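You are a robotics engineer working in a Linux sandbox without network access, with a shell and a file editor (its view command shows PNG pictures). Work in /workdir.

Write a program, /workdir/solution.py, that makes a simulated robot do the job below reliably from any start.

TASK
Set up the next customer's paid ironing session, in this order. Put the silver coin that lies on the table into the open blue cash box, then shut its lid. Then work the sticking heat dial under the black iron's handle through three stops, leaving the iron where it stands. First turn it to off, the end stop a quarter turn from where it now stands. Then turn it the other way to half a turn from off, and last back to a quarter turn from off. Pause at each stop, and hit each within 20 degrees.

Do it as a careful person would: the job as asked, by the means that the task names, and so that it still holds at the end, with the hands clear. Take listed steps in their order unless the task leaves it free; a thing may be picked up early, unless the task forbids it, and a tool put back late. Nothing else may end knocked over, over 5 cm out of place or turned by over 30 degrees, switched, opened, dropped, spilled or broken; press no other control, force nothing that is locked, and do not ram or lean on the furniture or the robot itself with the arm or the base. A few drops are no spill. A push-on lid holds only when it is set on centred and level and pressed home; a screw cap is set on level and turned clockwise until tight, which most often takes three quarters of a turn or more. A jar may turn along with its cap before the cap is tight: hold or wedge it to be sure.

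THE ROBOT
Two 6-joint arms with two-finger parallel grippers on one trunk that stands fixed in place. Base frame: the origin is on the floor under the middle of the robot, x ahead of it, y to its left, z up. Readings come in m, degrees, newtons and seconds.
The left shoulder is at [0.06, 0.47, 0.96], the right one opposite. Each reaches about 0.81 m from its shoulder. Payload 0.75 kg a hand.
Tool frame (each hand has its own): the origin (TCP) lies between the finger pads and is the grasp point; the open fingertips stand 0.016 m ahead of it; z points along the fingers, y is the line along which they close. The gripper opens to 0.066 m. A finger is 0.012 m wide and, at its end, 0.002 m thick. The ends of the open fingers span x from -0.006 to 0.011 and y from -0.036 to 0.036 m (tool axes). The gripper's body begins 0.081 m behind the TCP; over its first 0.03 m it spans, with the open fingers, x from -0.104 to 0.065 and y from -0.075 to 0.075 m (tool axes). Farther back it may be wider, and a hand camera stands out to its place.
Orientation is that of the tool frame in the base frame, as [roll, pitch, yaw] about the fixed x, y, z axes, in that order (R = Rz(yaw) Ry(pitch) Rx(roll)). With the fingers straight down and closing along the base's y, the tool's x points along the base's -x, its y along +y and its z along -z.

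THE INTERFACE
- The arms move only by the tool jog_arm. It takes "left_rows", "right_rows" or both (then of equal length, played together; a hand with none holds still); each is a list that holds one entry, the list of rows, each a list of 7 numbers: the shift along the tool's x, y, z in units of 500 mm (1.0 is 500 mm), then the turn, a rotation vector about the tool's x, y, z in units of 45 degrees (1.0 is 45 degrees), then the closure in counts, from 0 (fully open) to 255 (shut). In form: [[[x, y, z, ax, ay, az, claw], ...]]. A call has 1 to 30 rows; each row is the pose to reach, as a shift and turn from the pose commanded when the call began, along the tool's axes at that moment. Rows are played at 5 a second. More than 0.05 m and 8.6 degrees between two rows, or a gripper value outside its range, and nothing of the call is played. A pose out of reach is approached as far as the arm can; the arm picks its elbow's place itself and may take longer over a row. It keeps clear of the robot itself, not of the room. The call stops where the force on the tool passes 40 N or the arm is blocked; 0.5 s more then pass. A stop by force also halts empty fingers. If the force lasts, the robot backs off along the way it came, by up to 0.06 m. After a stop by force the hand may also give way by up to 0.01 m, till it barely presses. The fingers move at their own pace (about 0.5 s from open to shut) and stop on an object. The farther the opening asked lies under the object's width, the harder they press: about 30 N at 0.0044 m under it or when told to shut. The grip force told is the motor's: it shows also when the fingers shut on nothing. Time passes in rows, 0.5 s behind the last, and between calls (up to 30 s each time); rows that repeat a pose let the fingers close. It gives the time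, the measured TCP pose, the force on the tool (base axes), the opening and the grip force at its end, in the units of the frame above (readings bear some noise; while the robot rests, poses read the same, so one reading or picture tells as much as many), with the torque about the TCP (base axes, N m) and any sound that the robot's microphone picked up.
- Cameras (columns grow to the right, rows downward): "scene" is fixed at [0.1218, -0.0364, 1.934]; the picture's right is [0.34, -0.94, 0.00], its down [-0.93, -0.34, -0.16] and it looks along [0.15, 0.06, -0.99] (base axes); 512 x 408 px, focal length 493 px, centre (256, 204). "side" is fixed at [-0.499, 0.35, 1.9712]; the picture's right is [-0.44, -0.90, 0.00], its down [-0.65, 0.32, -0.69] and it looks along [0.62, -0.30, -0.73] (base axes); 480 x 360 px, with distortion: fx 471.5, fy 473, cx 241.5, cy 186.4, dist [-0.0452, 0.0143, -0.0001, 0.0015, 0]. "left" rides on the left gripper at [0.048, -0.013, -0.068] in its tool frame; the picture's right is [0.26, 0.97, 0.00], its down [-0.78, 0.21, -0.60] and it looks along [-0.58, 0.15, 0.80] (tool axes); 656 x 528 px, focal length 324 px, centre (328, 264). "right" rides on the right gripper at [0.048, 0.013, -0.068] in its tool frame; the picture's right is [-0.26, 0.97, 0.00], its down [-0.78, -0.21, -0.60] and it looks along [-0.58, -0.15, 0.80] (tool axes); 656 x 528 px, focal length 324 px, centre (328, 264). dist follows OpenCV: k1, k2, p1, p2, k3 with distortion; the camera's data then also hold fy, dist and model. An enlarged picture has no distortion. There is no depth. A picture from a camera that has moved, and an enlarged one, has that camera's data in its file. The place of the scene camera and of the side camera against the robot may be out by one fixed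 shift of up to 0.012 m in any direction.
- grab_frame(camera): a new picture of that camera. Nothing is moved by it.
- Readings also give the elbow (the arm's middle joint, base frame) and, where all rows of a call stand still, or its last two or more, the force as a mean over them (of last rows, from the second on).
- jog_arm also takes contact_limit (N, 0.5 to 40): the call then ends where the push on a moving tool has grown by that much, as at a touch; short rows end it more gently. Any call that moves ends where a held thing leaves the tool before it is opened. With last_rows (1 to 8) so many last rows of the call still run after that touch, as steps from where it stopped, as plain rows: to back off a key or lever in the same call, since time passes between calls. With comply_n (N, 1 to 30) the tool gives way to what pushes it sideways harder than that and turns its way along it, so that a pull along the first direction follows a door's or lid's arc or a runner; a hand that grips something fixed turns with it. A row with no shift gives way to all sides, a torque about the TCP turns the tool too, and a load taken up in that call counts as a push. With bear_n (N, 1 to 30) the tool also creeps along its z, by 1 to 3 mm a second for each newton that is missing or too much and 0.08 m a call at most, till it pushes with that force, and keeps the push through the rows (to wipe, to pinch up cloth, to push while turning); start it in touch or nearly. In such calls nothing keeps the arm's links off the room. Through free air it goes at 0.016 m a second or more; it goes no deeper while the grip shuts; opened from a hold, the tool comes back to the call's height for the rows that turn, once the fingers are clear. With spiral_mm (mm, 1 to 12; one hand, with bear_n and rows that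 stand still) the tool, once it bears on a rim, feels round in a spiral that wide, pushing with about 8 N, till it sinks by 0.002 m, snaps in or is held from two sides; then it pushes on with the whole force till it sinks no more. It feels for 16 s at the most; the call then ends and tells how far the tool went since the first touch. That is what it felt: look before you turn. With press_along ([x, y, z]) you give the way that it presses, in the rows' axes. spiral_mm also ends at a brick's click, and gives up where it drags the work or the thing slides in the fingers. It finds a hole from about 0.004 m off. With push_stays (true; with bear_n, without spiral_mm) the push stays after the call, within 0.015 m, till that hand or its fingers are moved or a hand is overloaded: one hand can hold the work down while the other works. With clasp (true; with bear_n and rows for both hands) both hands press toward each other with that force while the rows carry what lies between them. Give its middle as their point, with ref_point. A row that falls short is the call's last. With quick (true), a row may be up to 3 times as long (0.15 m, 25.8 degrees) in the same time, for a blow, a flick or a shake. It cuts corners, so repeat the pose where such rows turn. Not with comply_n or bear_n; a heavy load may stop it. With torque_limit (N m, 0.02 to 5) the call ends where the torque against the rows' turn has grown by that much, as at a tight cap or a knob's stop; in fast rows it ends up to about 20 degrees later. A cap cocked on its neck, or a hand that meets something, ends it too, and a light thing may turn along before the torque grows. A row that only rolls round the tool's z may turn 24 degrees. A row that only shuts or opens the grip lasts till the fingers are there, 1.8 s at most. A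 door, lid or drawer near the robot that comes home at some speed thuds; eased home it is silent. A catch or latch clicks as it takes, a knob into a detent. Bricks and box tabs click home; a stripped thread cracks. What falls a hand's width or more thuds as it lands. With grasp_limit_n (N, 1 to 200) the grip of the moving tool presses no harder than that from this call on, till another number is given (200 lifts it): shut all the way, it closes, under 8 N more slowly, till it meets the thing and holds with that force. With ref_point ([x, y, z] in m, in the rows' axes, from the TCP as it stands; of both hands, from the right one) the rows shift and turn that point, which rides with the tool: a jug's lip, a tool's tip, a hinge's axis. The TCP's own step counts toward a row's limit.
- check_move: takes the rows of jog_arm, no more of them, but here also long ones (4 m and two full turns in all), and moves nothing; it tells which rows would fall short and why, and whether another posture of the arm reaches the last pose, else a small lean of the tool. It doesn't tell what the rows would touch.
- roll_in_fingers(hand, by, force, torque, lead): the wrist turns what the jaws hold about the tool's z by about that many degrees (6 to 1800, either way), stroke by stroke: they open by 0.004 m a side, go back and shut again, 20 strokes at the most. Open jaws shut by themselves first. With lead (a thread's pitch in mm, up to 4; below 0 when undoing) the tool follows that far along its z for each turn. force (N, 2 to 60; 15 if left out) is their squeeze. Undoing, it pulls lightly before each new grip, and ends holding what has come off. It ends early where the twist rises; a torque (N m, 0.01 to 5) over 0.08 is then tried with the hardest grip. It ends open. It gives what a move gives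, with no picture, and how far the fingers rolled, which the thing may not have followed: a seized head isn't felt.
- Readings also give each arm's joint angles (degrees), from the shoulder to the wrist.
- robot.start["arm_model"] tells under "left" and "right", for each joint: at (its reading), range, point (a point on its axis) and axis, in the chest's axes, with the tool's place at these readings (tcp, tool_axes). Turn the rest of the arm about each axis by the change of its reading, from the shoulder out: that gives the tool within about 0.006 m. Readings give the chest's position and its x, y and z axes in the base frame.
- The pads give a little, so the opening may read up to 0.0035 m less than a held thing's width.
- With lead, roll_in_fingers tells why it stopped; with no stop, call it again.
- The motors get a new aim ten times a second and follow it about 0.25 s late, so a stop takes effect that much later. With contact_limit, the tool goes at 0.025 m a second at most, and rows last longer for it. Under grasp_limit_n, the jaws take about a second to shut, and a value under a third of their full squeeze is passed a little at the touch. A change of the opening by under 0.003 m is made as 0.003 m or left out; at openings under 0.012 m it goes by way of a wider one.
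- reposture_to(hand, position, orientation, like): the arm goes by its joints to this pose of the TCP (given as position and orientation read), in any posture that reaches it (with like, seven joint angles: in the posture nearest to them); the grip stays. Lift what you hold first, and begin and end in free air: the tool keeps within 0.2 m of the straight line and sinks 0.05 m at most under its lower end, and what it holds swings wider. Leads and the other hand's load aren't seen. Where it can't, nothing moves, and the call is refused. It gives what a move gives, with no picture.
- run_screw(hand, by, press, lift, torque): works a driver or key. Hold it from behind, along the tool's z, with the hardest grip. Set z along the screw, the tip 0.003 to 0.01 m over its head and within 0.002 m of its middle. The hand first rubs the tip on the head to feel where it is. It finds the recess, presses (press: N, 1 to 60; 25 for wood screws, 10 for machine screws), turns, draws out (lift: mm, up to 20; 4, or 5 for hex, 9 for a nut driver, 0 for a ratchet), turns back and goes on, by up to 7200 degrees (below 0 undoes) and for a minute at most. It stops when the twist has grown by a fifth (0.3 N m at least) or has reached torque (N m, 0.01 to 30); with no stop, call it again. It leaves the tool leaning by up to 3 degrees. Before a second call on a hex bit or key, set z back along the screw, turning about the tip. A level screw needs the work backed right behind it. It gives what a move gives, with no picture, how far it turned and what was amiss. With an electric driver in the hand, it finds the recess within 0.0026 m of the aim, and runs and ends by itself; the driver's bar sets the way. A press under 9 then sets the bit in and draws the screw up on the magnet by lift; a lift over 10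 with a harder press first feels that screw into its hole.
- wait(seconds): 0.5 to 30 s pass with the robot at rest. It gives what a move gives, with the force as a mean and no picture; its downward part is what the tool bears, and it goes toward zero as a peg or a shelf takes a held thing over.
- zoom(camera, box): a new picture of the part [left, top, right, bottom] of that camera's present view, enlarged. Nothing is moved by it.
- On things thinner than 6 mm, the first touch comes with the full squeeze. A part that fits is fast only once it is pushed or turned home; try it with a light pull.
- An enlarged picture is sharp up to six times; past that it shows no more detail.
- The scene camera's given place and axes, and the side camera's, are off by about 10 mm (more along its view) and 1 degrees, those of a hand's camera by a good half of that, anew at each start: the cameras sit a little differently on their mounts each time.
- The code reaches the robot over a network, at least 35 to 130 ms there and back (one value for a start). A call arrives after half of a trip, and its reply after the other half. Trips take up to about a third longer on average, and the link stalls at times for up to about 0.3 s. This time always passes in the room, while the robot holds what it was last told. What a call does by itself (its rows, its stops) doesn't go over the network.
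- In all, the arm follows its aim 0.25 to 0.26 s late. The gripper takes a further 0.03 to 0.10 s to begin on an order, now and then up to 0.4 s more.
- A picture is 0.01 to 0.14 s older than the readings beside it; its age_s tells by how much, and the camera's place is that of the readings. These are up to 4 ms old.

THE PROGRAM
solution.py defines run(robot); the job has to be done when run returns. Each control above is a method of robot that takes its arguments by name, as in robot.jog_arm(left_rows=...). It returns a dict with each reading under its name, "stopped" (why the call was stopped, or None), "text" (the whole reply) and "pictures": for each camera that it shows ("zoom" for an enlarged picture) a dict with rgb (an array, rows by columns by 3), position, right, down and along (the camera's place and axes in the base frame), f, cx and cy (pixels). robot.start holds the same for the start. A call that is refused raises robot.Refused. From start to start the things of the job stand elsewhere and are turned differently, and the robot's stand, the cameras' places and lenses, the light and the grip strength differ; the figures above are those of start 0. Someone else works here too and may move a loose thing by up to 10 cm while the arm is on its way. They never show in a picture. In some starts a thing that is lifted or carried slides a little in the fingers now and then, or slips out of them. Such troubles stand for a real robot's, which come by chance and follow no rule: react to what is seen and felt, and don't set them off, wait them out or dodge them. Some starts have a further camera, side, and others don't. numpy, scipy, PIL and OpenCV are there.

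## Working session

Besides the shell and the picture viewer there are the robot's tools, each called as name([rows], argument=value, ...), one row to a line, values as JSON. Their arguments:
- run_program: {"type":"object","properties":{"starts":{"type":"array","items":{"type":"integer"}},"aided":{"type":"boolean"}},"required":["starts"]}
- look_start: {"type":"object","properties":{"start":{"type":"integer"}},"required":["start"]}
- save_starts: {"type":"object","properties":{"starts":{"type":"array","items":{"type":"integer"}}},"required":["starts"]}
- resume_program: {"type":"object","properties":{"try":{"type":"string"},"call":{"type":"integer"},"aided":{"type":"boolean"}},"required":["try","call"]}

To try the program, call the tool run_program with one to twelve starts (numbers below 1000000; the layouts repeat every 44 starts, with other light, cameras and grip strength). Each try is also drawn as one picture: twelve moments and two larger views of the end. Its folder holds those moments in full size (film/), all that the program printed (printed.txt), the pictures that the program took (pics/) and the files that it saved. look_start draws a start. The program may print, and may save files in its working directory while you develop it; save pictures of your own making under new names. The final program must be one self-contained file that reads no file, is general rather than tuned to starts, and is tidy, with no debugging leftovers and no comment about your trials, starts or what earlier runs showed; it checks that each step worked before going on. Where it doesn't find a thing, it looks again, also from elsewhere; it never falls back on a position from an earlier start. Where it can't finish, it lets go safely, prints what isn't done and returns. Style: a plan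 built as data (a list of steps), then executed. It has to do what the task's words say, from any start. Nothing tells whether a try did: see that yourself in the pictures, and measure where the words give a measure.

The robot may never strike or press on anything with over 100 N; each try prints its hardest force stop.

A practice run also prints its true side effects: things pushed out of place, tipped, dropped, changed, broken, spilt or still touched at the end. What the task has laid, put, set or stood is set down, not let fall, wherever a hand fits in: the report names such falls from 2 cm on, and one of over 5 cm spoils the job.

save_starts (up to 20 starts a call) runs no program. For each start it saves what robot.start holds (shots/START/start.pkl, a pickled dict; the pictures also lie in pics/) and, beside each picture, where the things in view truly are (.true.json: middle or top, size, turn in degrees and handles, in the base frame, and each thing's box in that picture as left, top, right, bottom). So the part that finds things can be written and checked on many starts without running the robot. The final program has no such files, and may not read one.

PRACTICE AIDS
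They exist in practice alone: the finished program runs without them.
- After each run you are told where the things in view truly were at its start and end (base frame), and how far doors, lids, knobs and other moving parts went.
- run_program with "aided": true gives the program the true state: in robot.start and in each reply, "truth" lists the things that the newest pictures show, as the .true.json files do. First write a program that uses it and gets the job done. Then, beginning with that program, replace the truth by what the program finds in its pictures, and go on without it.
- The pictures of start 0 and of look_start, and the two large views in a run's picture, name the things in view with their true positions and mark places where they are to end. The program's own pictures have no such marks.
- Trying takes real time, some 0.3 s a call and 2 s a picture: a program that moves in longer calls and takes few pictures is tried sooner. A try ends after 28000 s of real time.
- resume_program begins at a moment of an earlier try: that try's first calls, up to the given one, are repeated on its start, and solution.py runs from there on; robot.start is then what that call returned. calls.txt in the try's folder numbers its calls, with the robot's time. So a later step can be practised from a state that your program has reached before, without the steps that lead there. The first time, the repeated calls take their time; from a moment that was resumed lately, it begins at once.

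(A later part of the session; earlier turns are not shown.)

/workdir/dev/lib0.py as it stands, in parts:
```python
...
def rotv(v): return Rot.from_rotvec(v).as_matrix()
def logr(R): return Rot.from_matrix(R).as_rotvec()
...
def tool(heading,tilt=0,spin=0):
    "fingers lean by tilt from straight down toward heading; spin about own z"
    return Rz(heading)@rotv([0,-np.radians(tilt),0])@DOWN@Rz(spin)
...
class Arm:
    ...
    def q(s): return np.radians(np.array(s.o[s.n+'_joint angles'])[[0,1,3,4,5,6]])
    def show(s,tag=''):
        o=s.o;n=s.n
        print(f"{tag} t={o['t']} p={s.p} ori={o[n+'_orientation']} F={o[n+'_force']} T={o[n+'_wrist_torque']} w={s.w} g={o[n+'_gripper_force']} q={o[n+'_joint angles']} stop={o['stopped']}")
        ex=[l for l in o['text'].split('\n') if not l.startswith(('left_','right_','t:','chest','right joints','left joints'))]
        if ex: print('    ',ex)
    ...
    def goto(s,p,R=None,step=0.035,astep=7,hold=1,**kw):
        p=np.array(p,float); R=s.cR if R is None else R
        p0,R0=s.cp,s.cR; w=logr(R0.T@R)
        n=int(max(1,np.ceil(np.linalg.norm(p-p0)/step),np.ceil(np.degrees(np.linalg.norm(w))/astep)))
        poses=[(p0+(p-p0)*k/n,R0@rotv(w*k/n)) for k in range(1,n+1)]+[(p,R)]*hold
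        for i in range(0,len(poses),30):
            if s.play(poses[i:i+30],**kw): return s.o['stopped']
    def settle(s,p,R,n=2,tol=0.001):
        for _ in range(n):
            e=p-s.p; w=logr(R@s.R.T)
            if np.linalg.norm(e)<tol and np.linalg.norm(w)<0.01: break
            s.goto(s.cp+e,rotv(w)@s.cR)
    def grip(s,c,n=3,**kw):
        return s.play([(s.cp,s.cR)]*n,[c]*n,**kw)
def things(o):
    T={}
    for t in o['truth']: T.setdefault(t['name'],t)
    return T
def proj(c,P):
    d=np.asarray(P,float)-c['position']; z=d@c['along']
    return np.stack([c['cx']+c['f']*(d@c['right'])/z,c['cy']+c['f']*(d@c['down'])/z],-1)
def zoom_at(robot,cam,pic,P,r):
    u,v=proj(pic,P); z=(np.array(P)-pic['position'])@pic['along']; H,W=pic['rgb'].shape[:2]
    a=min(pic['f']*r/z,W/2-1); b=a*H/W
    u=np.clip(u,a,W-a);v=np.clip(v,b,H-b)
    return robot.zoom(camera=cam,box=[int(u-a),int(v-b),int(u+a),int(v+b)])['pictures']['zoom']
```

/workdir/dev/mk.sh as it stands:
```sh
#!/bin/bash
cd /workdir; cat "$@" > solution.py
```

run_program(starts=[17,3], aided=true)

```text
start 17: the program ran to its end; ended at 32 s after 40 calls; force stops 0; side effects: none; picture: runs/008_start17/film.png
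truly, at the start (base frame, m): coin middle [0.456, -0.025, 0.781], turned -25.0 degrees; cash box middle [0.358, 0.284, 0.806], turned -178.0 degrees; cash box lid middle [0.362, 0.154, 0.914], turned to 105.0 degrees (shut 0.0, open 105.0); iron's heat dial middle [0.54, -0.222, 0.832], turned to 90.0 degrees (shut 0.0, open 270.0); coin middle [0.415, 0.281, 0.785], turned -169.0 degrees; iron rest middle [0.56, 0.55, 0.793], turned -90.0 degrees
truly, at the end (base frame, m): coin middle [0.456, -0.025, 0.781], turned -25.0 degrees; cash box middle [0.358, 0.284, 0.806], turned -178.0 degrees; cash box lid middle [0.362, 0.154, 0.914], turned to 105.0 degrees (shut 0.0, open 105.0); iron's heat dial middle [0.54, -0.222, 0.832], turned to 90.0 degrees (shut 0.0, open 270.0); coin middle [0.415, 0.281, 0.785], turned -169.0 degrees; iron middle [0.54, -0.207, 0.834], turned 90.0 degrees; iron rest middle [0.56, 0.55, 0.793], turned -90.0 degrees
truly, parts that move: cash box lid turns from 0 (shut) to 105 (open) degrees: 105 at the start, 105 to 105 on the way, 105 at the end; iron's heat dial turns from 0 (shut) to 270 (open) degrees: 90 at the start, 90 to 90 on the way, 90 at the end
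 -8.0] T=[0.35, -0.22, 0.04] w=0.0659 g=0.0 q=[46.3, 51.0, 0.0, 30.7, -0.3, 99.0, 46.1] stop=None
v6 t=11.7 p=[ 0.4497 -0.1002  0.93  ] ori=[-178.1, -1.5, -180.0] F=[24.0, 22.8, 3.6] T=[-0.25, 0.35, -0.03] w=0.0659 g=0.0 q=[43.6, 42.2, 0.0, 50.1, -0.3, 90.0, 43.6] stop=None
v7 t=12.9 p=[ 0.4501 -0.1391  0.9333] ori=[-178.3, -1.5, 180.0] F=[20.3, 19.4, 2.5] T=[-0.21, 0.38, -0.02] w=0.0659 g=0.2 q=[40.4, 35.3, 0.0, 62.0, -0.3, 85.0, 40.4] stop=None
v8 t=14.2 p=[ 0.4497 -0.102   0.947 ] ori=[-179.4, -0.1, -179.8] F=[-21.7, -20.1, -7.6] T=[0.35, -0.22, 0.04] w=0.0659 g=0.0 q=[43.5, 39.8, 0.0, 51.3, -0.3, 89.5, 43.3] stop=None
v9 t=16.0 p=[ 0.4499 -0.1016  0.9472] ori=[-179.6, -0.3, -150.2] F=[-18.7, -18.8, -5.6] T=[0.15, -0.09, -0.04] w=0.0659 g=0.1 q=[43.5, 39.8, 0.0, 51.1, -0.3, 89.5, 13.7] stop=None
v10 t=18.6 p=[ 0.4502 -0.1015  0.9472] ori=[-179.5, 0.2, 150.4] F=[-9.7, -9.7, -2.1] T=[0.09, 0.0, 0.04] w=0.0659 g=0.0 q=[43.5, 40.0, 0.0, 50.9, -0.3, 89.6, 73.1] stop=None
v11 t=20.6 p=[ 0.4505 -0.1012  0.9498] ori=[-179.1, -16.2, 174.5] F=[-8.6, -5.9, 0.1] T=[0.26, -0.31, -0.13] w=0.0659 g=0.1 q=[39.4, 59.3, 0.0, 15.3, 12.1, 117.1, 49.1] stop=None
     ['right hand out of reach, approached as far as the arm can: row 6 (row 6: the arm is stretched; short by 0.002 m and 6.0 degrees)']
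v12 t=22.7 p=[ 0.45   -0.1028  0.9306] ori=[-176.9, 22.0, 176.3] F=[16.1, 19.7, 0.0] T=[-0.26, 0.33, -0.14] w=0.0659 g=0.1 q=[50.4, 30.9, 0.0, 72.9, -21.3, 67.0, 61.4] stop=None
v13 t=24.4 p=[ 0.4991 -0.1053  0.9505] ori=[-178.6, 3.3, 175.0] F=[-7.1, -5.8, -0.8] T=[-0.09, -0.01, -0.02] w=0.0659 g=0.0 q=[40.9, 50.5, 0.0, 30.8, -3.3, 97.3, 45.4] stop=None
v14 t=25.6 p=[ 0.5262 -0.0946  0.9507] ori=[-179.5, 8.2, -173.6] F=[-8.6, -8.5, -0.9] T=[0.32, -0.21, 0.03] w=0.0659 g=0.0 q=[40.5, 59.0, 0.0, 14.6, -5.0, 99.9, 32.9] stop=None
     ['right hand out of reach, approached as far as the arm can: row 3 (row 3: the arm is stretched; short by 0.018 m and 6.0 degrees)']
v15 t=27.2 p=[ 0.5159 -0.1009  0.8821] ori=[-178.3, 16.7, -172.9] F=[22.0, 21.2, 0.4] T=[-0.2, 0.38, -0.04] w=0.0659 g=0.0 q=[42.7, 43.4, 0.0, 58.9, -12.2, 65.5, 39.7] stop=None
v16 t=29.6 p=[0.2768 0.0101 0.9963] ori=[-172.4, -7.6, 146.0] F=[-15.5, -31.5, -11.1] T=[0.32, -0.26, -0.04] w=0.0659 g=0.1 q=[62.5, 45.8, 0.0, 31.5, 8.9, 109.2, 98.4] stop=None
v17 t=31.6 p=[ 0.1718 -0.1525  1.0174] ori=[-171.6, -7.5, 146.1] F=[7.0, 14.7, 4.9] T=[-0.33, 0.13, 0.1] w=0.0659 g=0.0 q=[65.4, 0.8, 0.0, 98.0, 8.7, 88.4, 98.0] stop=None

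start 3: the program ran to its end; ended at 31 s after 40 calls; force stops 0; side effects: none; picture: runs/008_start3/film.png
truly, at the start (base frame, m): coin middle [0.477, 0.046, 0.781], turned 158.0 degrees; cash box middle [0.343, 0.347, 0.806], turned -105.0 degrees; cash box lid middle [0.469, 0.314, 0.914], turned to 105.0 degrees (shut 0.0, open 105.0); iron's heat dial middle [0.564, -0.297, 0.832], turned to 90.0 degrees (shut 0.0, open 270.0); coin middle [0.363, 0.401, 0.785], turned -96.0 degrees; iron rest middle [0.56, 0.6, 0.793], turned -90.0 degrees
truly, at the end (base frame, m): coin middle [0.477, 0.046, 0.781], turned 158.0 degrees; cash box middle [0.343, 0.347, 0.806], turned -105.0 degrees; cash box lid middle [0.469, 0.314, 0.914], turned to 105.0 degrees (shut 0.0, open 105.0); iron's heat dial middle [0.564, -0.297, 0.832], turned to 90.0 degrees (shut 0.0, open 270.0); coin middle [0.363, 0.401, 0.785], turned -96.0 degrees; iron rest middle [0.56, 0.6, 0.793], turned -90.0 degrees
truly, parts that move: cash box lid turns from 0 (shut) to 105 (open) degrees: 105 at the start, 105 to 105 on the way, 105 at the end; iron's heat dial turns from 0 (shut) to 270 (open) degrees: 90 at the start, 90 to 90 on the way, 90 at the end
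, -6.5] T=[0.34, -0.27, 0.08] w=0.0661 g=0.1 q=[46.3, 51.3, 0.0, 29.9, -0.3, 99.4, 46.4] stop=None
v6 t=11.5 p=[ 0.4488 -0.0984  0.9293] ori=[-178.1, -1.5, 179.9] F=[21.7, 21.3, 2.3] T=[-0.28, 0.35, -0.02] w=0.0661 g=0.1 q=[43.8, 42.5, 0.0, 49.8, -0.3, 90.2, 43.9] stop=None
v7 t=12.7 p=[ 0.4488 -0.1411  0.9308] ori=[-178.3, -1.5, 179.9] F=[18.3, 16.5, 1.4] T=[-0.27, 0.37, -0.02] w=0.0661 g=0.0 q=[40.4, 34.8, 0.0, 63.2, -0.3, 84.3, 40.5] stop=None
v8 t=13.9 p=[ 0.45   -0.1023  0.9464] ori=[-179.5, 0.0, 179.9] F=[-16.7, -17.6, -5.9] T=[0.31, -0.31, 0.02] w=0.0661 g=0.0 q=[43.4, 39.7, 0.0, 51.6, -0.3, 89.1, 43.5] stop=None
v9 t=15.7 p=[ 0.4506 -0.1004  0.9472] ori=[-179.5, -0.5, -150.3] F=[-18.2, -17.3, -4.5] T=[0.34, -0.24, -0.04] w=0.0661 g=0.0 q=[43.5, 40.4, 0.0, 50.1, -0.4, 90.1, 13.8] stop=None
v10 t=18.3 p=[ 0.4503 -0.101   0.943 ] ori=[-179.2, 0.2, 150.3] F=[-9.3, -8.6, -3.6] T=[0.2, -0.19, 0.05] w=0.0661 g=0.0 q=[43.5, 40.4, 0.0, 51.0, -0.4, 89.4, 73.2] stop=None
v11 t=20.1 p=[ 0.4496 -0.1019  0.9453] ori=[-178.2, -16.6, 174.2] F=[-6.4, -4.2, 0.5] T=[0.16, -0.4, -0.13] w=0.0661 g=0.1 q=[39.5, 60.8, 0.0, 13.3, 11.9, 118.5, 49.5] stop=None
     ['right hand out of reach, approached as far as the arm can: row 6 (row 6: the arm is stretched; short by 0.001 m and 6.0 degrees)']
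v12 t=22.3 p=[ 0.4497 -0.1019  0.9309] ori=[-177.0, 22.1, 175.9] F=[14.5, 16.5, 0.2] T=[-0.3, 0.35, -0.17] w=0.0661 g=0.0 q=[50.6, 30.9, 0.0, 72.8, -21.4, 67.1, 61.9] stop=None
v13 t=23.7 p=[ 0.4988 -0.1072  0.9501] ori=[-178.9, 3.7, 174.9] F=[-23.6, -19.6, -6.5] T=[0.21, -0.38, -0.03] w=0.0661 g=0.0 q=[40.8, 48.9, 0.0, 33.9, -3.5, 95.4, 45.5] stop=None
v14 t=24.9 p=[ 0.5271 -0.0936  0.9498] ori=[-180.0, 8.4, -173.6] F=[-11.8, -9.4, -1.4] T=[0.28, -0.23, 0.07] w=0.0661 g=0.0 q=[40.4, 58.0, 0.0, 16.8, -4.7, 98.3, 33.0] stop=None
     ['right hand out of reach, approached as far as the arm can: row 3 (row 3: the arm is stretched; short by 0.018 m and 6.0 degrees)']
v15 t=26.3 p=[ 0.5173 -0.0991  0.8798] ori=[-178.3, 16.6, -173.0] F=[20.4, 18.1, -0.7] T=[-0.19, 0.38, -0.07] w=0.0661 g=0.0 q=[42.7, 44.1, 0.0, 58.1, -12.0, 65.7, 39.7] stop=None
v16 t=28.8 p=[0.2793 0.0155 0.9951] ori=[-172.4, -8.0, 146.0] F=[-7.5, -14.4, -3.8] T=[0.17, -0.21, -0.06] w=0.0661 g=0.2 q=[62.4, 49.1, 0.0, 25.5, 9.4, 111.9, 98.9] stop=None
v17 t=30.8 p=[ 0.1723 -0.1525  1.0152] ori=[-171.3, -7.8, 145.8] F=[7.1, 13.2, 4.3] T=[-0.37, 0.15, 0.14] w=0.0661 g=0.0 q=[65.2, 0.9, 0.0, 98.3, 9.1, 88.1, 97.9] stop=None
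```

```bash
cd /workdir; ls runs/008_start17; cat > dev/ortho.py <<'E'
import numpy as np, cv2, pickle, sys
sys.path.insert(0,'dev')
from lib0 import *
def ortho(pic,x0,x1,y0,y1,res,z=0.78):
    xs=np.arange(x1,x0,-res); ys=np.arange(y1,y0,-res)
    P=np.stack([*np.meshgrid(xs,ys,indexing='ij'),np.full((len(xs),len(ys)),z)],-1)
    uv=proj(pic,P).astype(np.float32)
    uv[((P-pic['position'])@pic['along'])<0.01]=-10
    return cv2.remap(pic['rgb'],uv[...,0]-0.5,uv[...,1]-0.5,cv2.INTER_LINEAR)
if __name__=='__main__':
    d=pickle.load(open('runs/008_start17/cal.pkl','rb'))
    ims=[ortho(p,0.25,0.85,-0.4,0.2,0.0012) for p in d['sc'][:2]+[d['log'][i]['pic'] for i in (0,2,3,9,12,13)]]
    cv2.imwrite('dev/t.png',np.vstack([np.hstack(ims[:4]),np.hstack(ims[4:])])[...,::-1])
E
python3 dev/ortho.py
```

```text
cal.pkl
calls.txt
film
film.png
pics
printed.txt
solution.py
```

View /workdir/dev/t.png

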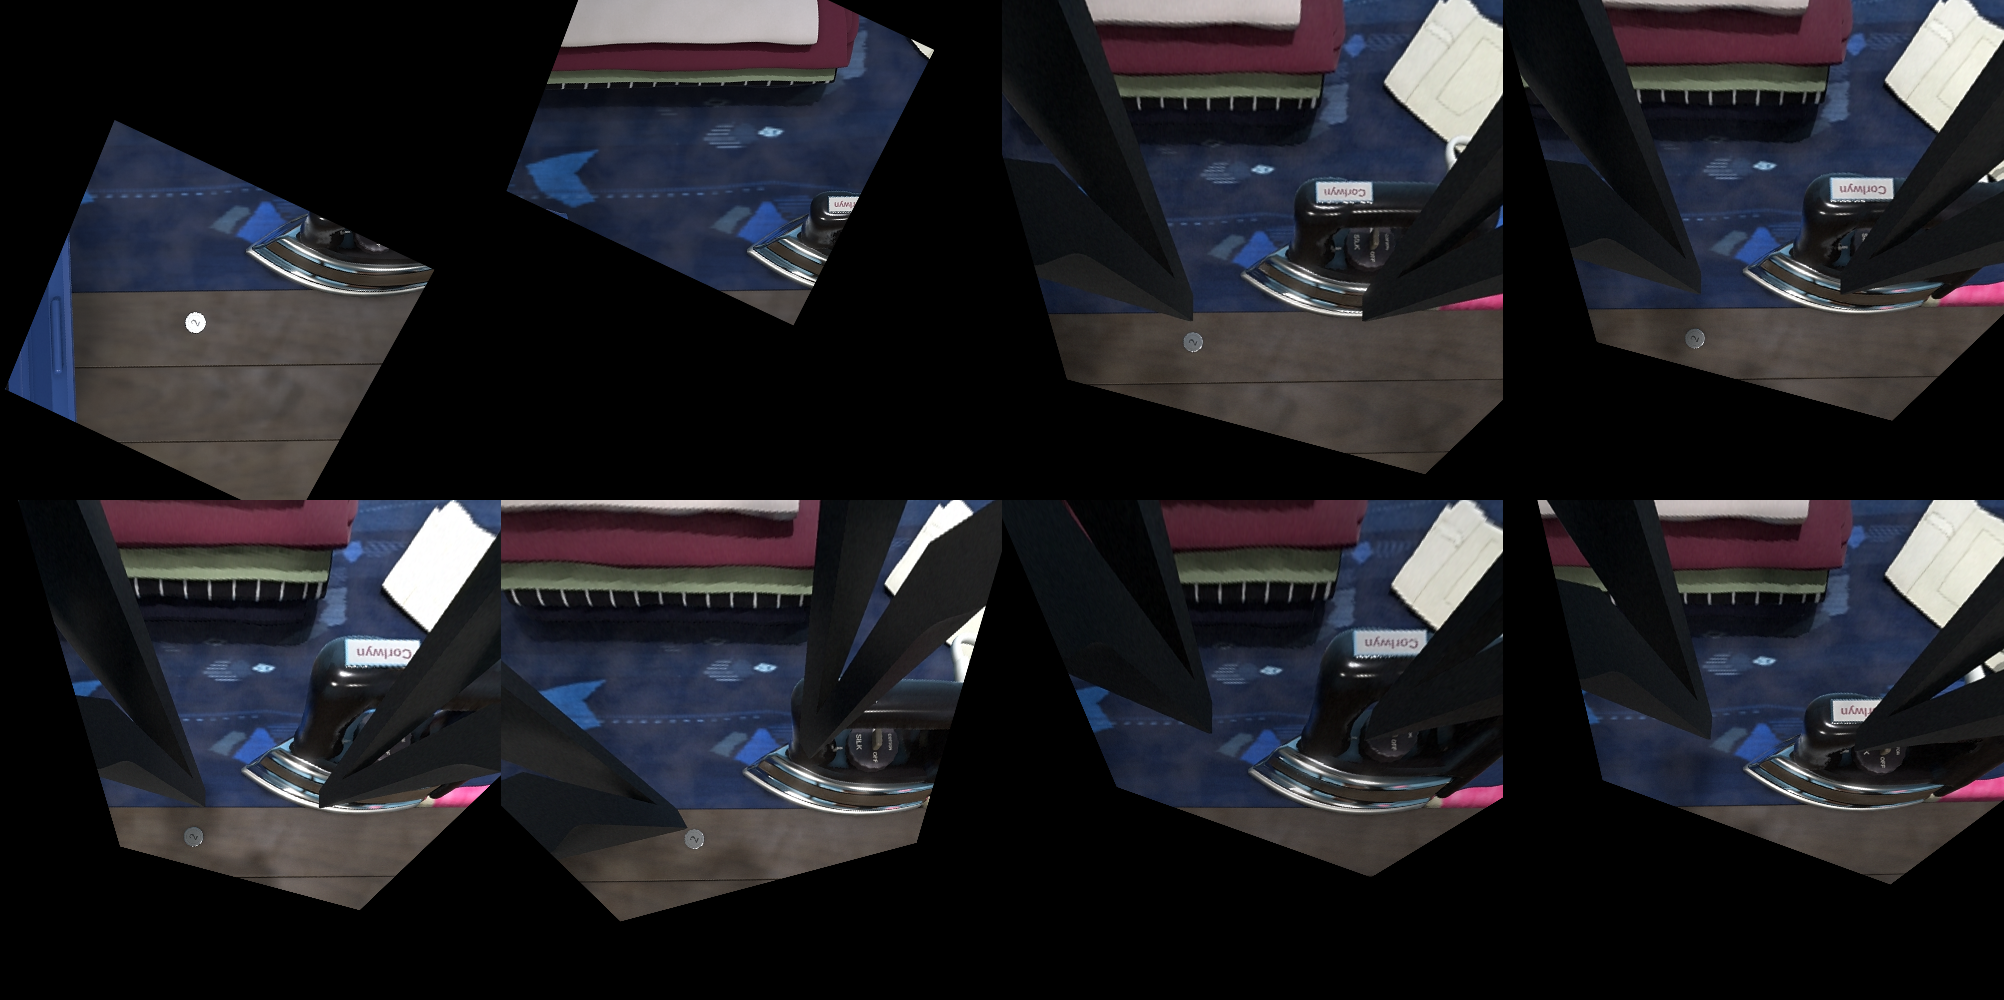

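```bash
cd /workdir; cat > dev/reg.py <<'E'
import numpy as np, cv2, pickle, sys, json
sys.path.insert(0,'dev')
from lib0 import *
from ortho import ortho
from scipy.optimize import least_squares
X0,X1,Y0,Y1,RES=0.2,0.85,-0.5,0.25,0.001
def feat(im):
    g=np.log(im.astype(np.float32).mean(2)+8); 
    return cv2.GaussianBlur(g,(0,0),1.2)-cv2.GaussianBlur(g,(0,0),12)
def camR(p): return np.array([p['right'],p['down'],p['along']]).T
def moved(p,x):
    R=rotv(x[3:6])@camR(p); q=dict(p); q['position']=p['position']+x[:3]; q['right'],q['down'],q['along']=R.T; return q
def register(pic,maps,fmask):
    cur=pic
    pm=dict(pic); 
    for it,(S,W) in enumerate([(28,24),(10,20),(4,20),(3,20)]):
        o=ortho(cur,X0,X1,Y0,Y1,RES); m=ortho(dict(cur,rgb=fmask),X0,X1,Y0,Y1,RES)
        f=feat(o); A=[];B=[]
        for (mf,mm) in maps:
          for i in range(W+S,f.shape[0]-W-S,12):
            for j in range(W+S,f.shape[1]-W-S,12):
                if m[i-W-6:i+W+6,j-W-6:j+W+6].min()<255 or mm[i-W-S:i+W+S,j-W-S:j+W+S].min()<1: continue
                r=cv2.matchTemplate(mf[i-W-S:i+W+S,j-W-S:j+W+S],f[i-W:i+W,j-W:j+W],cv2.TM_CCOEFF_NORMED)
                _,mx,_,(b,a)=cv2.minMaxLoc(r)
                if mx<0.6 or not(0<a<2*S and 0<b<2*S): continue
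                H=-np.array([[r[a+1,b]+r[a-1,b]-2*mx,(r[a+1,b+1]+r[a-1,b-1]-r[a+1,b-1]-r[a-1,b+1])/4],[0,r[a,b+1]+r[a,b-1]-2*mx]]);H[1,0]=H[0,1]
                if np.linalg.eigvalsh(H)[0]<0.004: continue
                da,db=np.linalg.solve(H,[(r[a+1,b]-r[a-1,b])/2,(r[a,b+1]-r[a,b-1])/2])
                A.append([X1-(i-.5)*RES,Y1-(j-.5)*RES,0.78]);B.append([X1-(i-.5+a+da-S)*RES,Y1-(j-.5+b+db-S)*RES,0.78])
        if len(A)<8: return None,0,0
        uv=proj(cur,np.array(A));B=np.array(B)
        K=np.array([[pic['f'],0,pic['cx']],[0,pic['f'],pic['cy']],[0,0,1]])
        ok,rv,tv,inl=cv2.solvePnPRansac(B,uv,K,None,reprojectionError=[3,2,1,0.8][it],iterationsCount=500,flags=cv2.SOLVEPNP_ITERATIVE)
        if not ok: return None,0,0
        inl=inl[:,0]
        r=least_squares(lambda x:(proj(moved(cur,x),B[inl])-uv[inl]).ravel(),np.zeros(6),x_scale=[.01]*3+[.03]*3)
        cur=moved(cur,r.x)
    return cur,len(inl),np.sqrt(np.mean(r.fun**2))
if __name__=='__main__':
  for run in sys.argv[1:]:
    d=pickle.load(open(f'runs/{run}/cal.pkl','rb'))
    maps=[]
    for p in d['sc']:
        o=ortho(p,X0,X1,Y0,Y1,RES); maps.append((feat(o),(ortho(dict(p,rgb=np.ones(p['rgb'].shape[:2],np.uint8)*255),X0,X1,Y0,Y1,RES)==255).astype(np.uint8)))
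    st=np.array([l['pic']['rgb'].astype(np.float32).mean(2) for l in d['log']]); fm=((st.max(0)>75)*255).astype(np.uint8)
    fm=cv2.erode(cv2.morphologyEx(fm,cv2.MORPH_CLOSE,np.ones((5,5))),np.ones((5,5))); cv2.imwrite('dev/fm.png',fm)
    C=things(d['start'])['coin']['centre']
    o=ortho(d['sc'][0],C[0]-.04,C[0]+.04,C[1]-.04,C[1]+.04,0.0005,0.782).mean(2); m=o>(np.median(o)+20); ii,jj=np.nonzero(m); sh=np.array([.04-ii.mean()*.0005,.04-jj.mean()*.0005,0]); print('map shift',sh,m.sum())
    out=[]
    for l in d['log']:
        c,n,e=register(l['pic'],maps,fm)
        if c is None: print(l['tag'],'fail'); continue
        dR=camR(c)@camR(l['pic']).T
        tcp=c['position']-sh+dR@(l['p']-l['pic']['position'])
        print(l['tag'],n,round(e,2),'q',np.degrees(l['q']).round(0),'dcam',((c['position']-sh-l['pic']['position'])*1000).round(1),'dtcp',((tcp-l['p'])*1000).round(1),'rot',np.degrees(logr(dR)).round(2),'tool',np.degrees(l['R'].T@logr(dR)).round(2))
E
python3 dev/reg.py 008_start17 008_start3
```

```text
map shift [ 0.0066 -0.0087  0.    ] 1978Traceback (most recent call last):
  File "/workdir/dev/reg.py", line 51, in <module>
    c,n,e=register(l['pic'],maps,fm)
          ~~~~~~~~^^^^^^^^^^^^^^^^^^
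  File "/workdir/dev/reg.py", line 22, in register
    if m[i-W-6:i+W+6,j-W-6:j+W+6].min()<255 or mm[i-W-S:i+W+S,j-W-S:j+W+S].min()<1: continue
       ~~~~~~~~~~~~~~~~~~~~~~~~~~~~~~^^
    return umr_minimum(a, axis, None, out, keepdims, initial, where)
ValueError: zero-size array to reduction operation minimum which has no identity
```

```bash
cd /workdir; sed -i 's/range(W+S,f.shape\[0\]-W-S,12)/range(W+S+6,f.shape[0]-W-S,12)/; s/range(W+S,f.shape\[1\]-W-S,12)/range(W+S+6,f.shape[1]-W-S,12)/' dev/reg.py; time python3 dev/reg.py 008_start17 008_start3
```

```text
map shift [ 0.0066 -0.0087  0.    ] 1978
v0 27 0.17 q [47. 30. 58. -0. 92. 47.] dcam [ 17.3 -41.2  14.6] dtcp [ 16.8 -31.8  13.1] rot [6.96 0.63 1.51] tool [-6.96  0.61 -1.54]
v1 10 0.07 q [ 44.  41.  39.  -0. 100.  43.] dcam [-2.8 -2.7  4.2] dtcp [ 1.1 -2.5  7.1] rot [-0.05 -3.29  0.28] tool [ 0.06 -3.29 -0.25]
v2 9 0.33 q [43. 41. 49. -0. 90. 43.] dcam [10.1 11.6  9.9] dtcp [11.1  8.9 11.2] rot [-1.88 -0.98 -0.64] tool [ 1.88 -0.97  0.67]
v3 22 0.3 q [43. 41. 57. -0. 82. 43.] dcam [ 94.6 -31.   52. ] dtcp [ 64.9 -19.9  37.5] rot [ 9.73 22.48 -2.68] tool [-9.72 22.49  2.65]
v4 9 0.13 q [43. 41. 50. -0. 90. 43.] dcam [-23.5  31.8 -12.7] dtcp [-14.8  22.9  -2.8] rot [-5.21 -9.08 -3.59] tool [ 5.16 -9.01  3.85]
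v5 18 0.09 q [46. 51. 31. -0. 99. 46.] dcam [-2.8 11.1  7.3] dtcp [ 0.4  8.7 10.2] rot [-1.46 -2.94 -0.83] tool [ 1.47 -2.92  0.87]
v6 fail
v7 fail
v8 9 0.13 q [44. 40. 51. -0. 90. 43.] dcam [-27.  -12.7  -9.6] dtcp [-16.7  -8.8  -1.5] rot [ 2.55 -9.19  1.23] tool [-2.51 -9.21 -1.14]
v9 26 0.05 q [44. 40. 51. -0. 90. 14.] dcam [-1.   8.2 10.4] dtcp [ 2.2  6.7 12.5] rot [-1.19 -2.74 -0.09] tool [ 2.4  -1.79  0.11]
v10 8 0.41 q [44. 40. 51. -0. 90. 73.] dcam [33.7  3.4 17.8] dtcp [26.7  2.4 15. ] rot [ 0.24  4.75 -2.25] tool [2.15 4.27 2.21]
v11 47 0.32 q [ 39.  59.  15.  12. 117.  49.] dcam [ 52.9 -20.3  40.8] dtcp [ 40.2 -14.7  36.7] rot [ 4.22  9.36 -0.34] tool [-3.26  9.71 -0.74]
v12 12 0.1 q [ 50.  31.  73. -21.  67.  61.] dcam [ -37.6   -4.1 -194.7] dtcp [ -25.    -2.2 -158.6] rot [ -0.02 -27.17   1.41] tool [ -2.14 -27.11   0.81]
v13 15 0.38 q [41. 50. 31. -3. 97. 45.] dcam [-4.9 -6.6 10. ] dtcp [-1.3 -4.7 12.5] rot [ 0.64 -2.99  1.23] tool [-0.97 -2.95 -1.11]
v14 18 0.07 q [ 40.  59.  15.  -5. 100.  33.] dcam [22.2 -8.6 -6.2] dtcp [21.3 -8.4 -7.1] rot [-0.16  0.9   0.4 ] tool [-0.    0.91 -0.41]
v15 fail
v16 21 0.17 q [ 63.  46.  32.   9. 109.  98.] dcam [ 8.7 16.9 11. ] dtcp [ 7.9 14.4 12.3] rot [-1.54 -0.5  -2.05] tool [ 0.72 -0.97  2.31]
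v17 9 0.31 q [65.  1. 98.  9. 88. 98.] dcam [ 8.3 25.9 28.8] dtcp [ 7.3 23.6 29.9] rot [-2.08  1.18  0.66] tool [ 2.45 -0.23 -0.31]
map shift [-0.0022 -0.0254  0.    ] 1886
v0 33 0.33 q [47. 30. 58. -0. 93. 48.] dcam [-4.4 11.3  0.3] dtcp [-1.9  9.6  2.6] rot [-1.81 -2.15  0.4 ] tool [ 1.8  -2.16 -0.35]
v1 23 0.16 q [ 44.  42.  38.  -0. 101.  44.] dcam [-13.   12.2  -9.6] dtcp [-8.3  9.6 -5.4] rot [-2.49 -4.11  0.24] tool [ 2.47 -4.12 -0.19]
v2 25 0.32 q [44. 41. 50. -0. 90. 44.] dcam [ 3.5 18.7  5. ] dtcp [ 3.3 14.7  5.9] rot [-3.2   0.02 -0.38] tool [3.19 0.02 0.45]
v3 17 0.27 q [44. 41. 57. -0. 82. 44.] dcam [0.7 8.5 2.1] dtcp [1.7 7.4 3. ] rot [-1.61 -0.61  0.93] tool [ 1.61 -0.62 -0.92]
v4 24 0.25 q [43. 41. 51. -0. 90. 44.] dcam [ 1.8 17.2  5.1] dtcp [ 2.  13.6  6.1] rot [-2.85 -0.27 -0.32] tool [ 2.85 -0.28  0.39]
v5 25 0.16 q [46. 51. 30. -0. 99. 46.] dcam [-5.7 13.7 -4.5] dtcp [-2.7 10.9 -1.7] rot [-2.48 -2.59  0.14] tool [ 2.47 -2.6  -0.1 ]
v6 21 0.28 q [44. 42. 50. -0. 90. 44.] dcam [4.  9.2 5.8] dtcp [3.9 7.6 6.1] rot [-1.56  0.14  0.42] tool [ 1.57  0.13 -0.39]
v7 13 0.16 q [40. 35. 63. -0. 84. 40.] dcam [52.6 -7.7 26. ] dtcp [37.8 -4.  17.5] rot [ 3.3 11.6 -0.7] tool [-3.3  11.62  0.27]
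v8 25 0.27 q [43. 40. 52. -0. 89. 44.] dcam [ 7.5  5.8 10.4] dtcp [6.5 5.3 9.8] rot [-1.25  1.1   1.13] tool [ 1.25  1.09 -1.14]
v9 28 0.22 q [44. 40. 50. -0. 90. 14.] dcam [-9.3 19.8 -2.1] dtcp [-5.6 15.  -0.2] rot [-3.67 -3.07 -0.55] tool [ 4.7  -0.84  0.6 ]
v10 23 0.64 q [44. 40. 51. -0. 89. 73.] dcam [ -5.3 -32.6  -1.8] dtcp [ -0.4 -22.6  -3.5] rot [ 7.24 -3.13  2.25] tool [-7.85  0.84 -2.24]
v11 43 0.27 q [ 40.  61.  13.  12. 119.  50.] dcam [ 15.7 -16.3   7.4] dtcp [ 12.1 -10.2   5.3] rot [4.17 2.77 0.92] tool [-3.44  3.11 -2.09]
v12 12 0.27 q [ 51.  31.  73. -21.  67.  62.] dcam [-6.8 17.8 -8.9] dtcp [-4.1 16.7 -3.6] rot [-3.65 -3.32  1.2 ] tool [ 2.7  -3.69 -2.21]
v13 33 0.27 q [41. 49. 34. -4. 95. 46.] dcam [169.  -67.    3.8] dtcp [118.9 -47.1 -15.5] rot [15.21 37.49 -0.92] tool [-11.73  38.72   0.94]
v14 fail
v15 fail
v16 19 0.43 q [ 62.  49.  26.   9. 112.  99.] dcam [-5.5 -4.4  3.3] dtcp [-2.6 -0.8  2.3] rot [ 2.69 -1.96  0.76] tool [-3.19 -0.28 -1.19]
v17 fail
real	0m43.058s
user	0m40.944s
sys	0m1.401s
```

```bash
cd /workdir; cat > dev/e3.py <<'E'
def run(robot):
    T=things(robot.start); D=np.array(T["iron's heat dial"]['centre'])
    a=Arm(robot,'right'); a.show('start')
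    log=[]
    def snap(tag,P=None,r=0.04):
        pic=robot.grab_frame(camera='right')['pictures']['right']
        z=zoom_at(robot,'right',pic,P,r) if P is not None else None
        log.append(dict(tag=tag,pic=pic,z=z,p=a.p,R=a.R,w=a.w)); return pic
    a.goto([0.5,-0.55,0.93],tool(0,10)); a.show('white')
    for c in (0,100,165,220,255):
        a.grip(c,4); a.show(f'claw{c}')
        pic=snap(f'claw{c}')
        for s in ((-1,1) if c<120 else (0,)):
            z=zoom_at(robot,'right',pic,a.p+a.R@[0,s*a.w/2,0.012],0.02 if s else 0.03); log.append(dict(tag=f'tip{c}',pic=z,p=a.p,R=a.R,w=a.w))
    a.grip(0)
    a.goto([0.42,-0.3,0.98],tool(0,10))
    for dx,dz,t in ((-0.07,0.08,0),(-0.07,0.06,15),(-0.05,0.045,30),(-0.04,0.03,30)):
        p=D+[dx,0,dz];R=tool(0,t); a.goto(p,R); a.settle(p,R); a.show('view'); snap('dial',D+[-0.005,0,0],0.05)
    pickle.dump(log,open('cal.pkl','wb'))
E
dev/mk.sh dev/lib0.py dev/e3.py
```

```text
(no output)
```

run_program(starts=[17], aided=true)

```text
start 17: the program ran to its end; ended at 28 s after 39 calls; force stops 0; side effects: none; picture: runs/009_start17/film.png
truly, at the start (base frame, m): coin middle [0.456, -0.025, 0.781], turned -25.0 degrees; cash box middle [0.358, 0.284, 0.806], turned -178.0 degrees; cash box lid middle [0.362, 0.154, 0.914], turned to 105.0 degrees (shut 0.0, open 105.0); iron's heat dial middle [0.54, -0.222, 0.832], turned to 90.0 degrees (shut 0.0, open 270.0); coin middle [0.415, 0.281, 0.785], turned -169.0 degrees; iron rest middle [0.56, 0.55, 0.793], turned -90.0 degrees
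truly, at the end (base frame, m): coin middle [0.456, -0.025, 0.781], turned -25.0 degrees; cash box middle [0.358, 0.284, 0.806], turned -178.0 degrees; cash box lid middle [0.362, 0.154, 0.914], turned to 105.0 degrees (shut 0.0, open 105.0); iron's heat dial middle [0.54, -0.222, 0.832], turned to 90.0 degrees (shut 0.0, open 270.0); iron middle [0.54, -0.207, 0.834], turned 90.0 degrees; coin middle [0.415, 0.281, 0.785], turned -169.0 degrees; green scarf middle [0.851, -0.005, 0.833], its own corners [[0.737, 0.166, 0.829], [0.736, -0.18, 0.83], [0.741, -0.177, 0.832], [0.742, 0.164, 0.832]], 28% lying open; maroon wrap middle [0.856, -0.008, 0.846], its own corners [[0.743, 0.165, 0.841], [0.742, -0.195, 0.842], [0.747, -0.189, 0.847], [0.747, 0.163, 0.846]], 29% lying open; striped towel middle [0.87, -0.007, 0.818], its own corners [[0.742, 0.171, 0.814], [0.742, -0.183, 0.815], [0.747, -0.184, 0.821], [0.747, 0.169, 0.82]], 27% lying open; cream shawl middle [0.879, 0.01, 0.865], its own corners [[0.757, 0.165, 0.863], [0.755, -0.144, 0.863], [0.76, -0.142, 0.869], [0.762, 0.163, 0.869]], 28% lying open; navy towel middle [0.882, 0.004, 0.794], its own corners [[0.757, 0.178, 0.791], [0.758, -0.167, 0.79], [0.763, -0.167, 0.797], [0.762, 0.176, 0.797]], 28% lying open; iron rest middle [0.56, 0.55, 0.793], turned -90.0 degrees
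truly, parts that move: cash box lid turns from 0 (shut) to 105 (open) degrees: 105 at the start, 105 to 105 on the way, 105 at the end; iron's heat dial turns from 0 (shut) to 270 (open) degrees: 90 at the start, 90 to 90 on the way, 90 at the end
start t=0.0 p=[ 0.3006 -0.4693  1.158 ] ori=[179.9, -0.4, -179.8] F=[0.9, 0.3, -0.8] T=[0.0, 0.01, -0.02] w=0.0659 g=0.0 q=[0.0, -19.2, 0.0, 90.8, 0.2, 108.9, -0.2] stop=None
white t=2.6 p=[ 0.4983 -0.5483  0.9264] ori=[179.7, 9.4, 179.9] F=[-16.1, 3.0, -1.2] T=[0.01, 0.44, 0.07] w=0.0659 g=0.0 q=[-11.0, 14.9, 0.0, 96.9, 2.4, 59.1, -12.0] stop=None
claw0 t=3.9 p=[ 0.4987 -0.5487  0.9266] ori=[179.7, 9.5, 179.9] F=[-12.6, 2.9, -0.3] T=[0.0, 0.39, 0.04] w=0.0659 g=0.1 q=[-11.1, 14.9, 0.0, 96.8, 2.4, 59.1, -12.1] stop=None
claw100 t=5.7 p=[ 0.4997 -0.549   0.9263] ori=[179.6, 9.5, 179.8] F=[-13.5, 3.1, -1.6] T=[-0.09, -0.12, -0.04] w=0.04 g=0.1 q=[-11.2, 15.1, 0.0, 96.5, 2.6, 59.1, -12.2] stop=None
claw165 t=7.5 p=[ 0.5    -0.5495  0.9266] ori=[179.8, 9.6, 179.9] F=[-12.8, 2.4, -1.7] T=[0.04, -0.32, 0.0] w=0.023 g=0.1 q=[-11.2, 15.1, 0.0, 96.5, 2.4, 59.1, -12.2] stop=None
claw220 t=9.1 p=[ 0.5006 -0.549   0.9268] ori=[179.6, 9.6, 179.9] F=[-8.6, 2.2, 0.1] T=[-0.05, 0.22, -0.02] w=0.0099 g=0.0 q=[-11.2, 15.2, 0.0, 96.4, 2.5, 59.1, -12.3] stop=None
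claw255 t=10.8 p=[ 0.5009 -0.5497  0.9269] ori=[179.8, 9.7, 180.0] F=[-11.4, 1.3, -1.3] T=[0.09, -0.07, 0.0] w=0.0 g=26.4 q=[-11.2, 15.2, 0.0, 96.3, 2.4, 59.1, -12.2] stop=None
view t=19.2 p=[ 0.4703 -0.2222  0.9127] ori=[180.0, -0.2, 179.9] F=[-9.7, -5.5, 2.0] T=[-0.27, 0.22, 0.06] w=0.0656 g=0.0 q=[31.1, 27.8, 0.0, 78.7, 0.1, 73.7, 31.1] stop=None
view t=22.6 p=[ 0.4698 -0.2214  0.893 ] ori=[179.9, 15.1, -179.8] F=[16.4, 11.3, -1.1] T=[-0.33, 0.26, -0.07] w=0.0656 g=0.0 q=[34.7, 21.5, 0.0, 94.4, -10.6, 51.9, 40.1] stop=None
view t=24.9 p=[ 0.4904 -0.2219  0.8769] ori=[-180.0, 30.0, 180.0] F=[4.6, 5.1, 4.5] T=[-0.33, 0.16, -0.15] w=0.0656 g=0.0 q=[36.9, 21.3, 0.0, 102.7, -31.3, 35.3, 59.4] stop=None
view t=28.0 p=[ 0.5011 -0.2221  0.8622] ori=[-179.9, 30.1, -180.0] F=[-11.7, -10.8, 2.1] T=[0.14, -0.06, -0.02] w=0.0656 g=0.2 q=[36.1, 24.3, 0.0, 101.2, -32.2, 33.8, 59.9] stop=None
```

```bash
cd /workdir; python3 - <<'E'
import sys; sys.path.insert(0,'dev')
from lib0 import *
log=pickle.load(open('runs/009_start17/cal.pkl','rb'))
ims=[]
for l in log:
    pic=l['pic'] if l['tag']!='dial' else l['z']
    im=(255*(pic['rgb']/255.)**0.6).astype(np.uint8)[...,::-1].copy()
    if l['tag']!='dial':
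      for s in (-1,1):
        for x in (-0.006,0.0,0.011):
            u,v=proj(pic,l['p']+l['R']@[x,s*l['w']/2,0.016]); cv2.circle(im,(int(u),int(v)),2,(0,0,255),-1)
    cv2.putText(im,l['tag'],(4,16),0,0.55,(0,255,255),1); ims.append(im)
print(len(ims))
cv2.imwrite('dev/t.png',np.vstack([np.hstack(ims[i:i+3]) for i in range(0,12,3)]))
cv2.imwrite('dev/t2.png',np.vstack([np.hstack(ims[i:i+2]) for i in range(12,16,2)]))
E
```

```text
16
```

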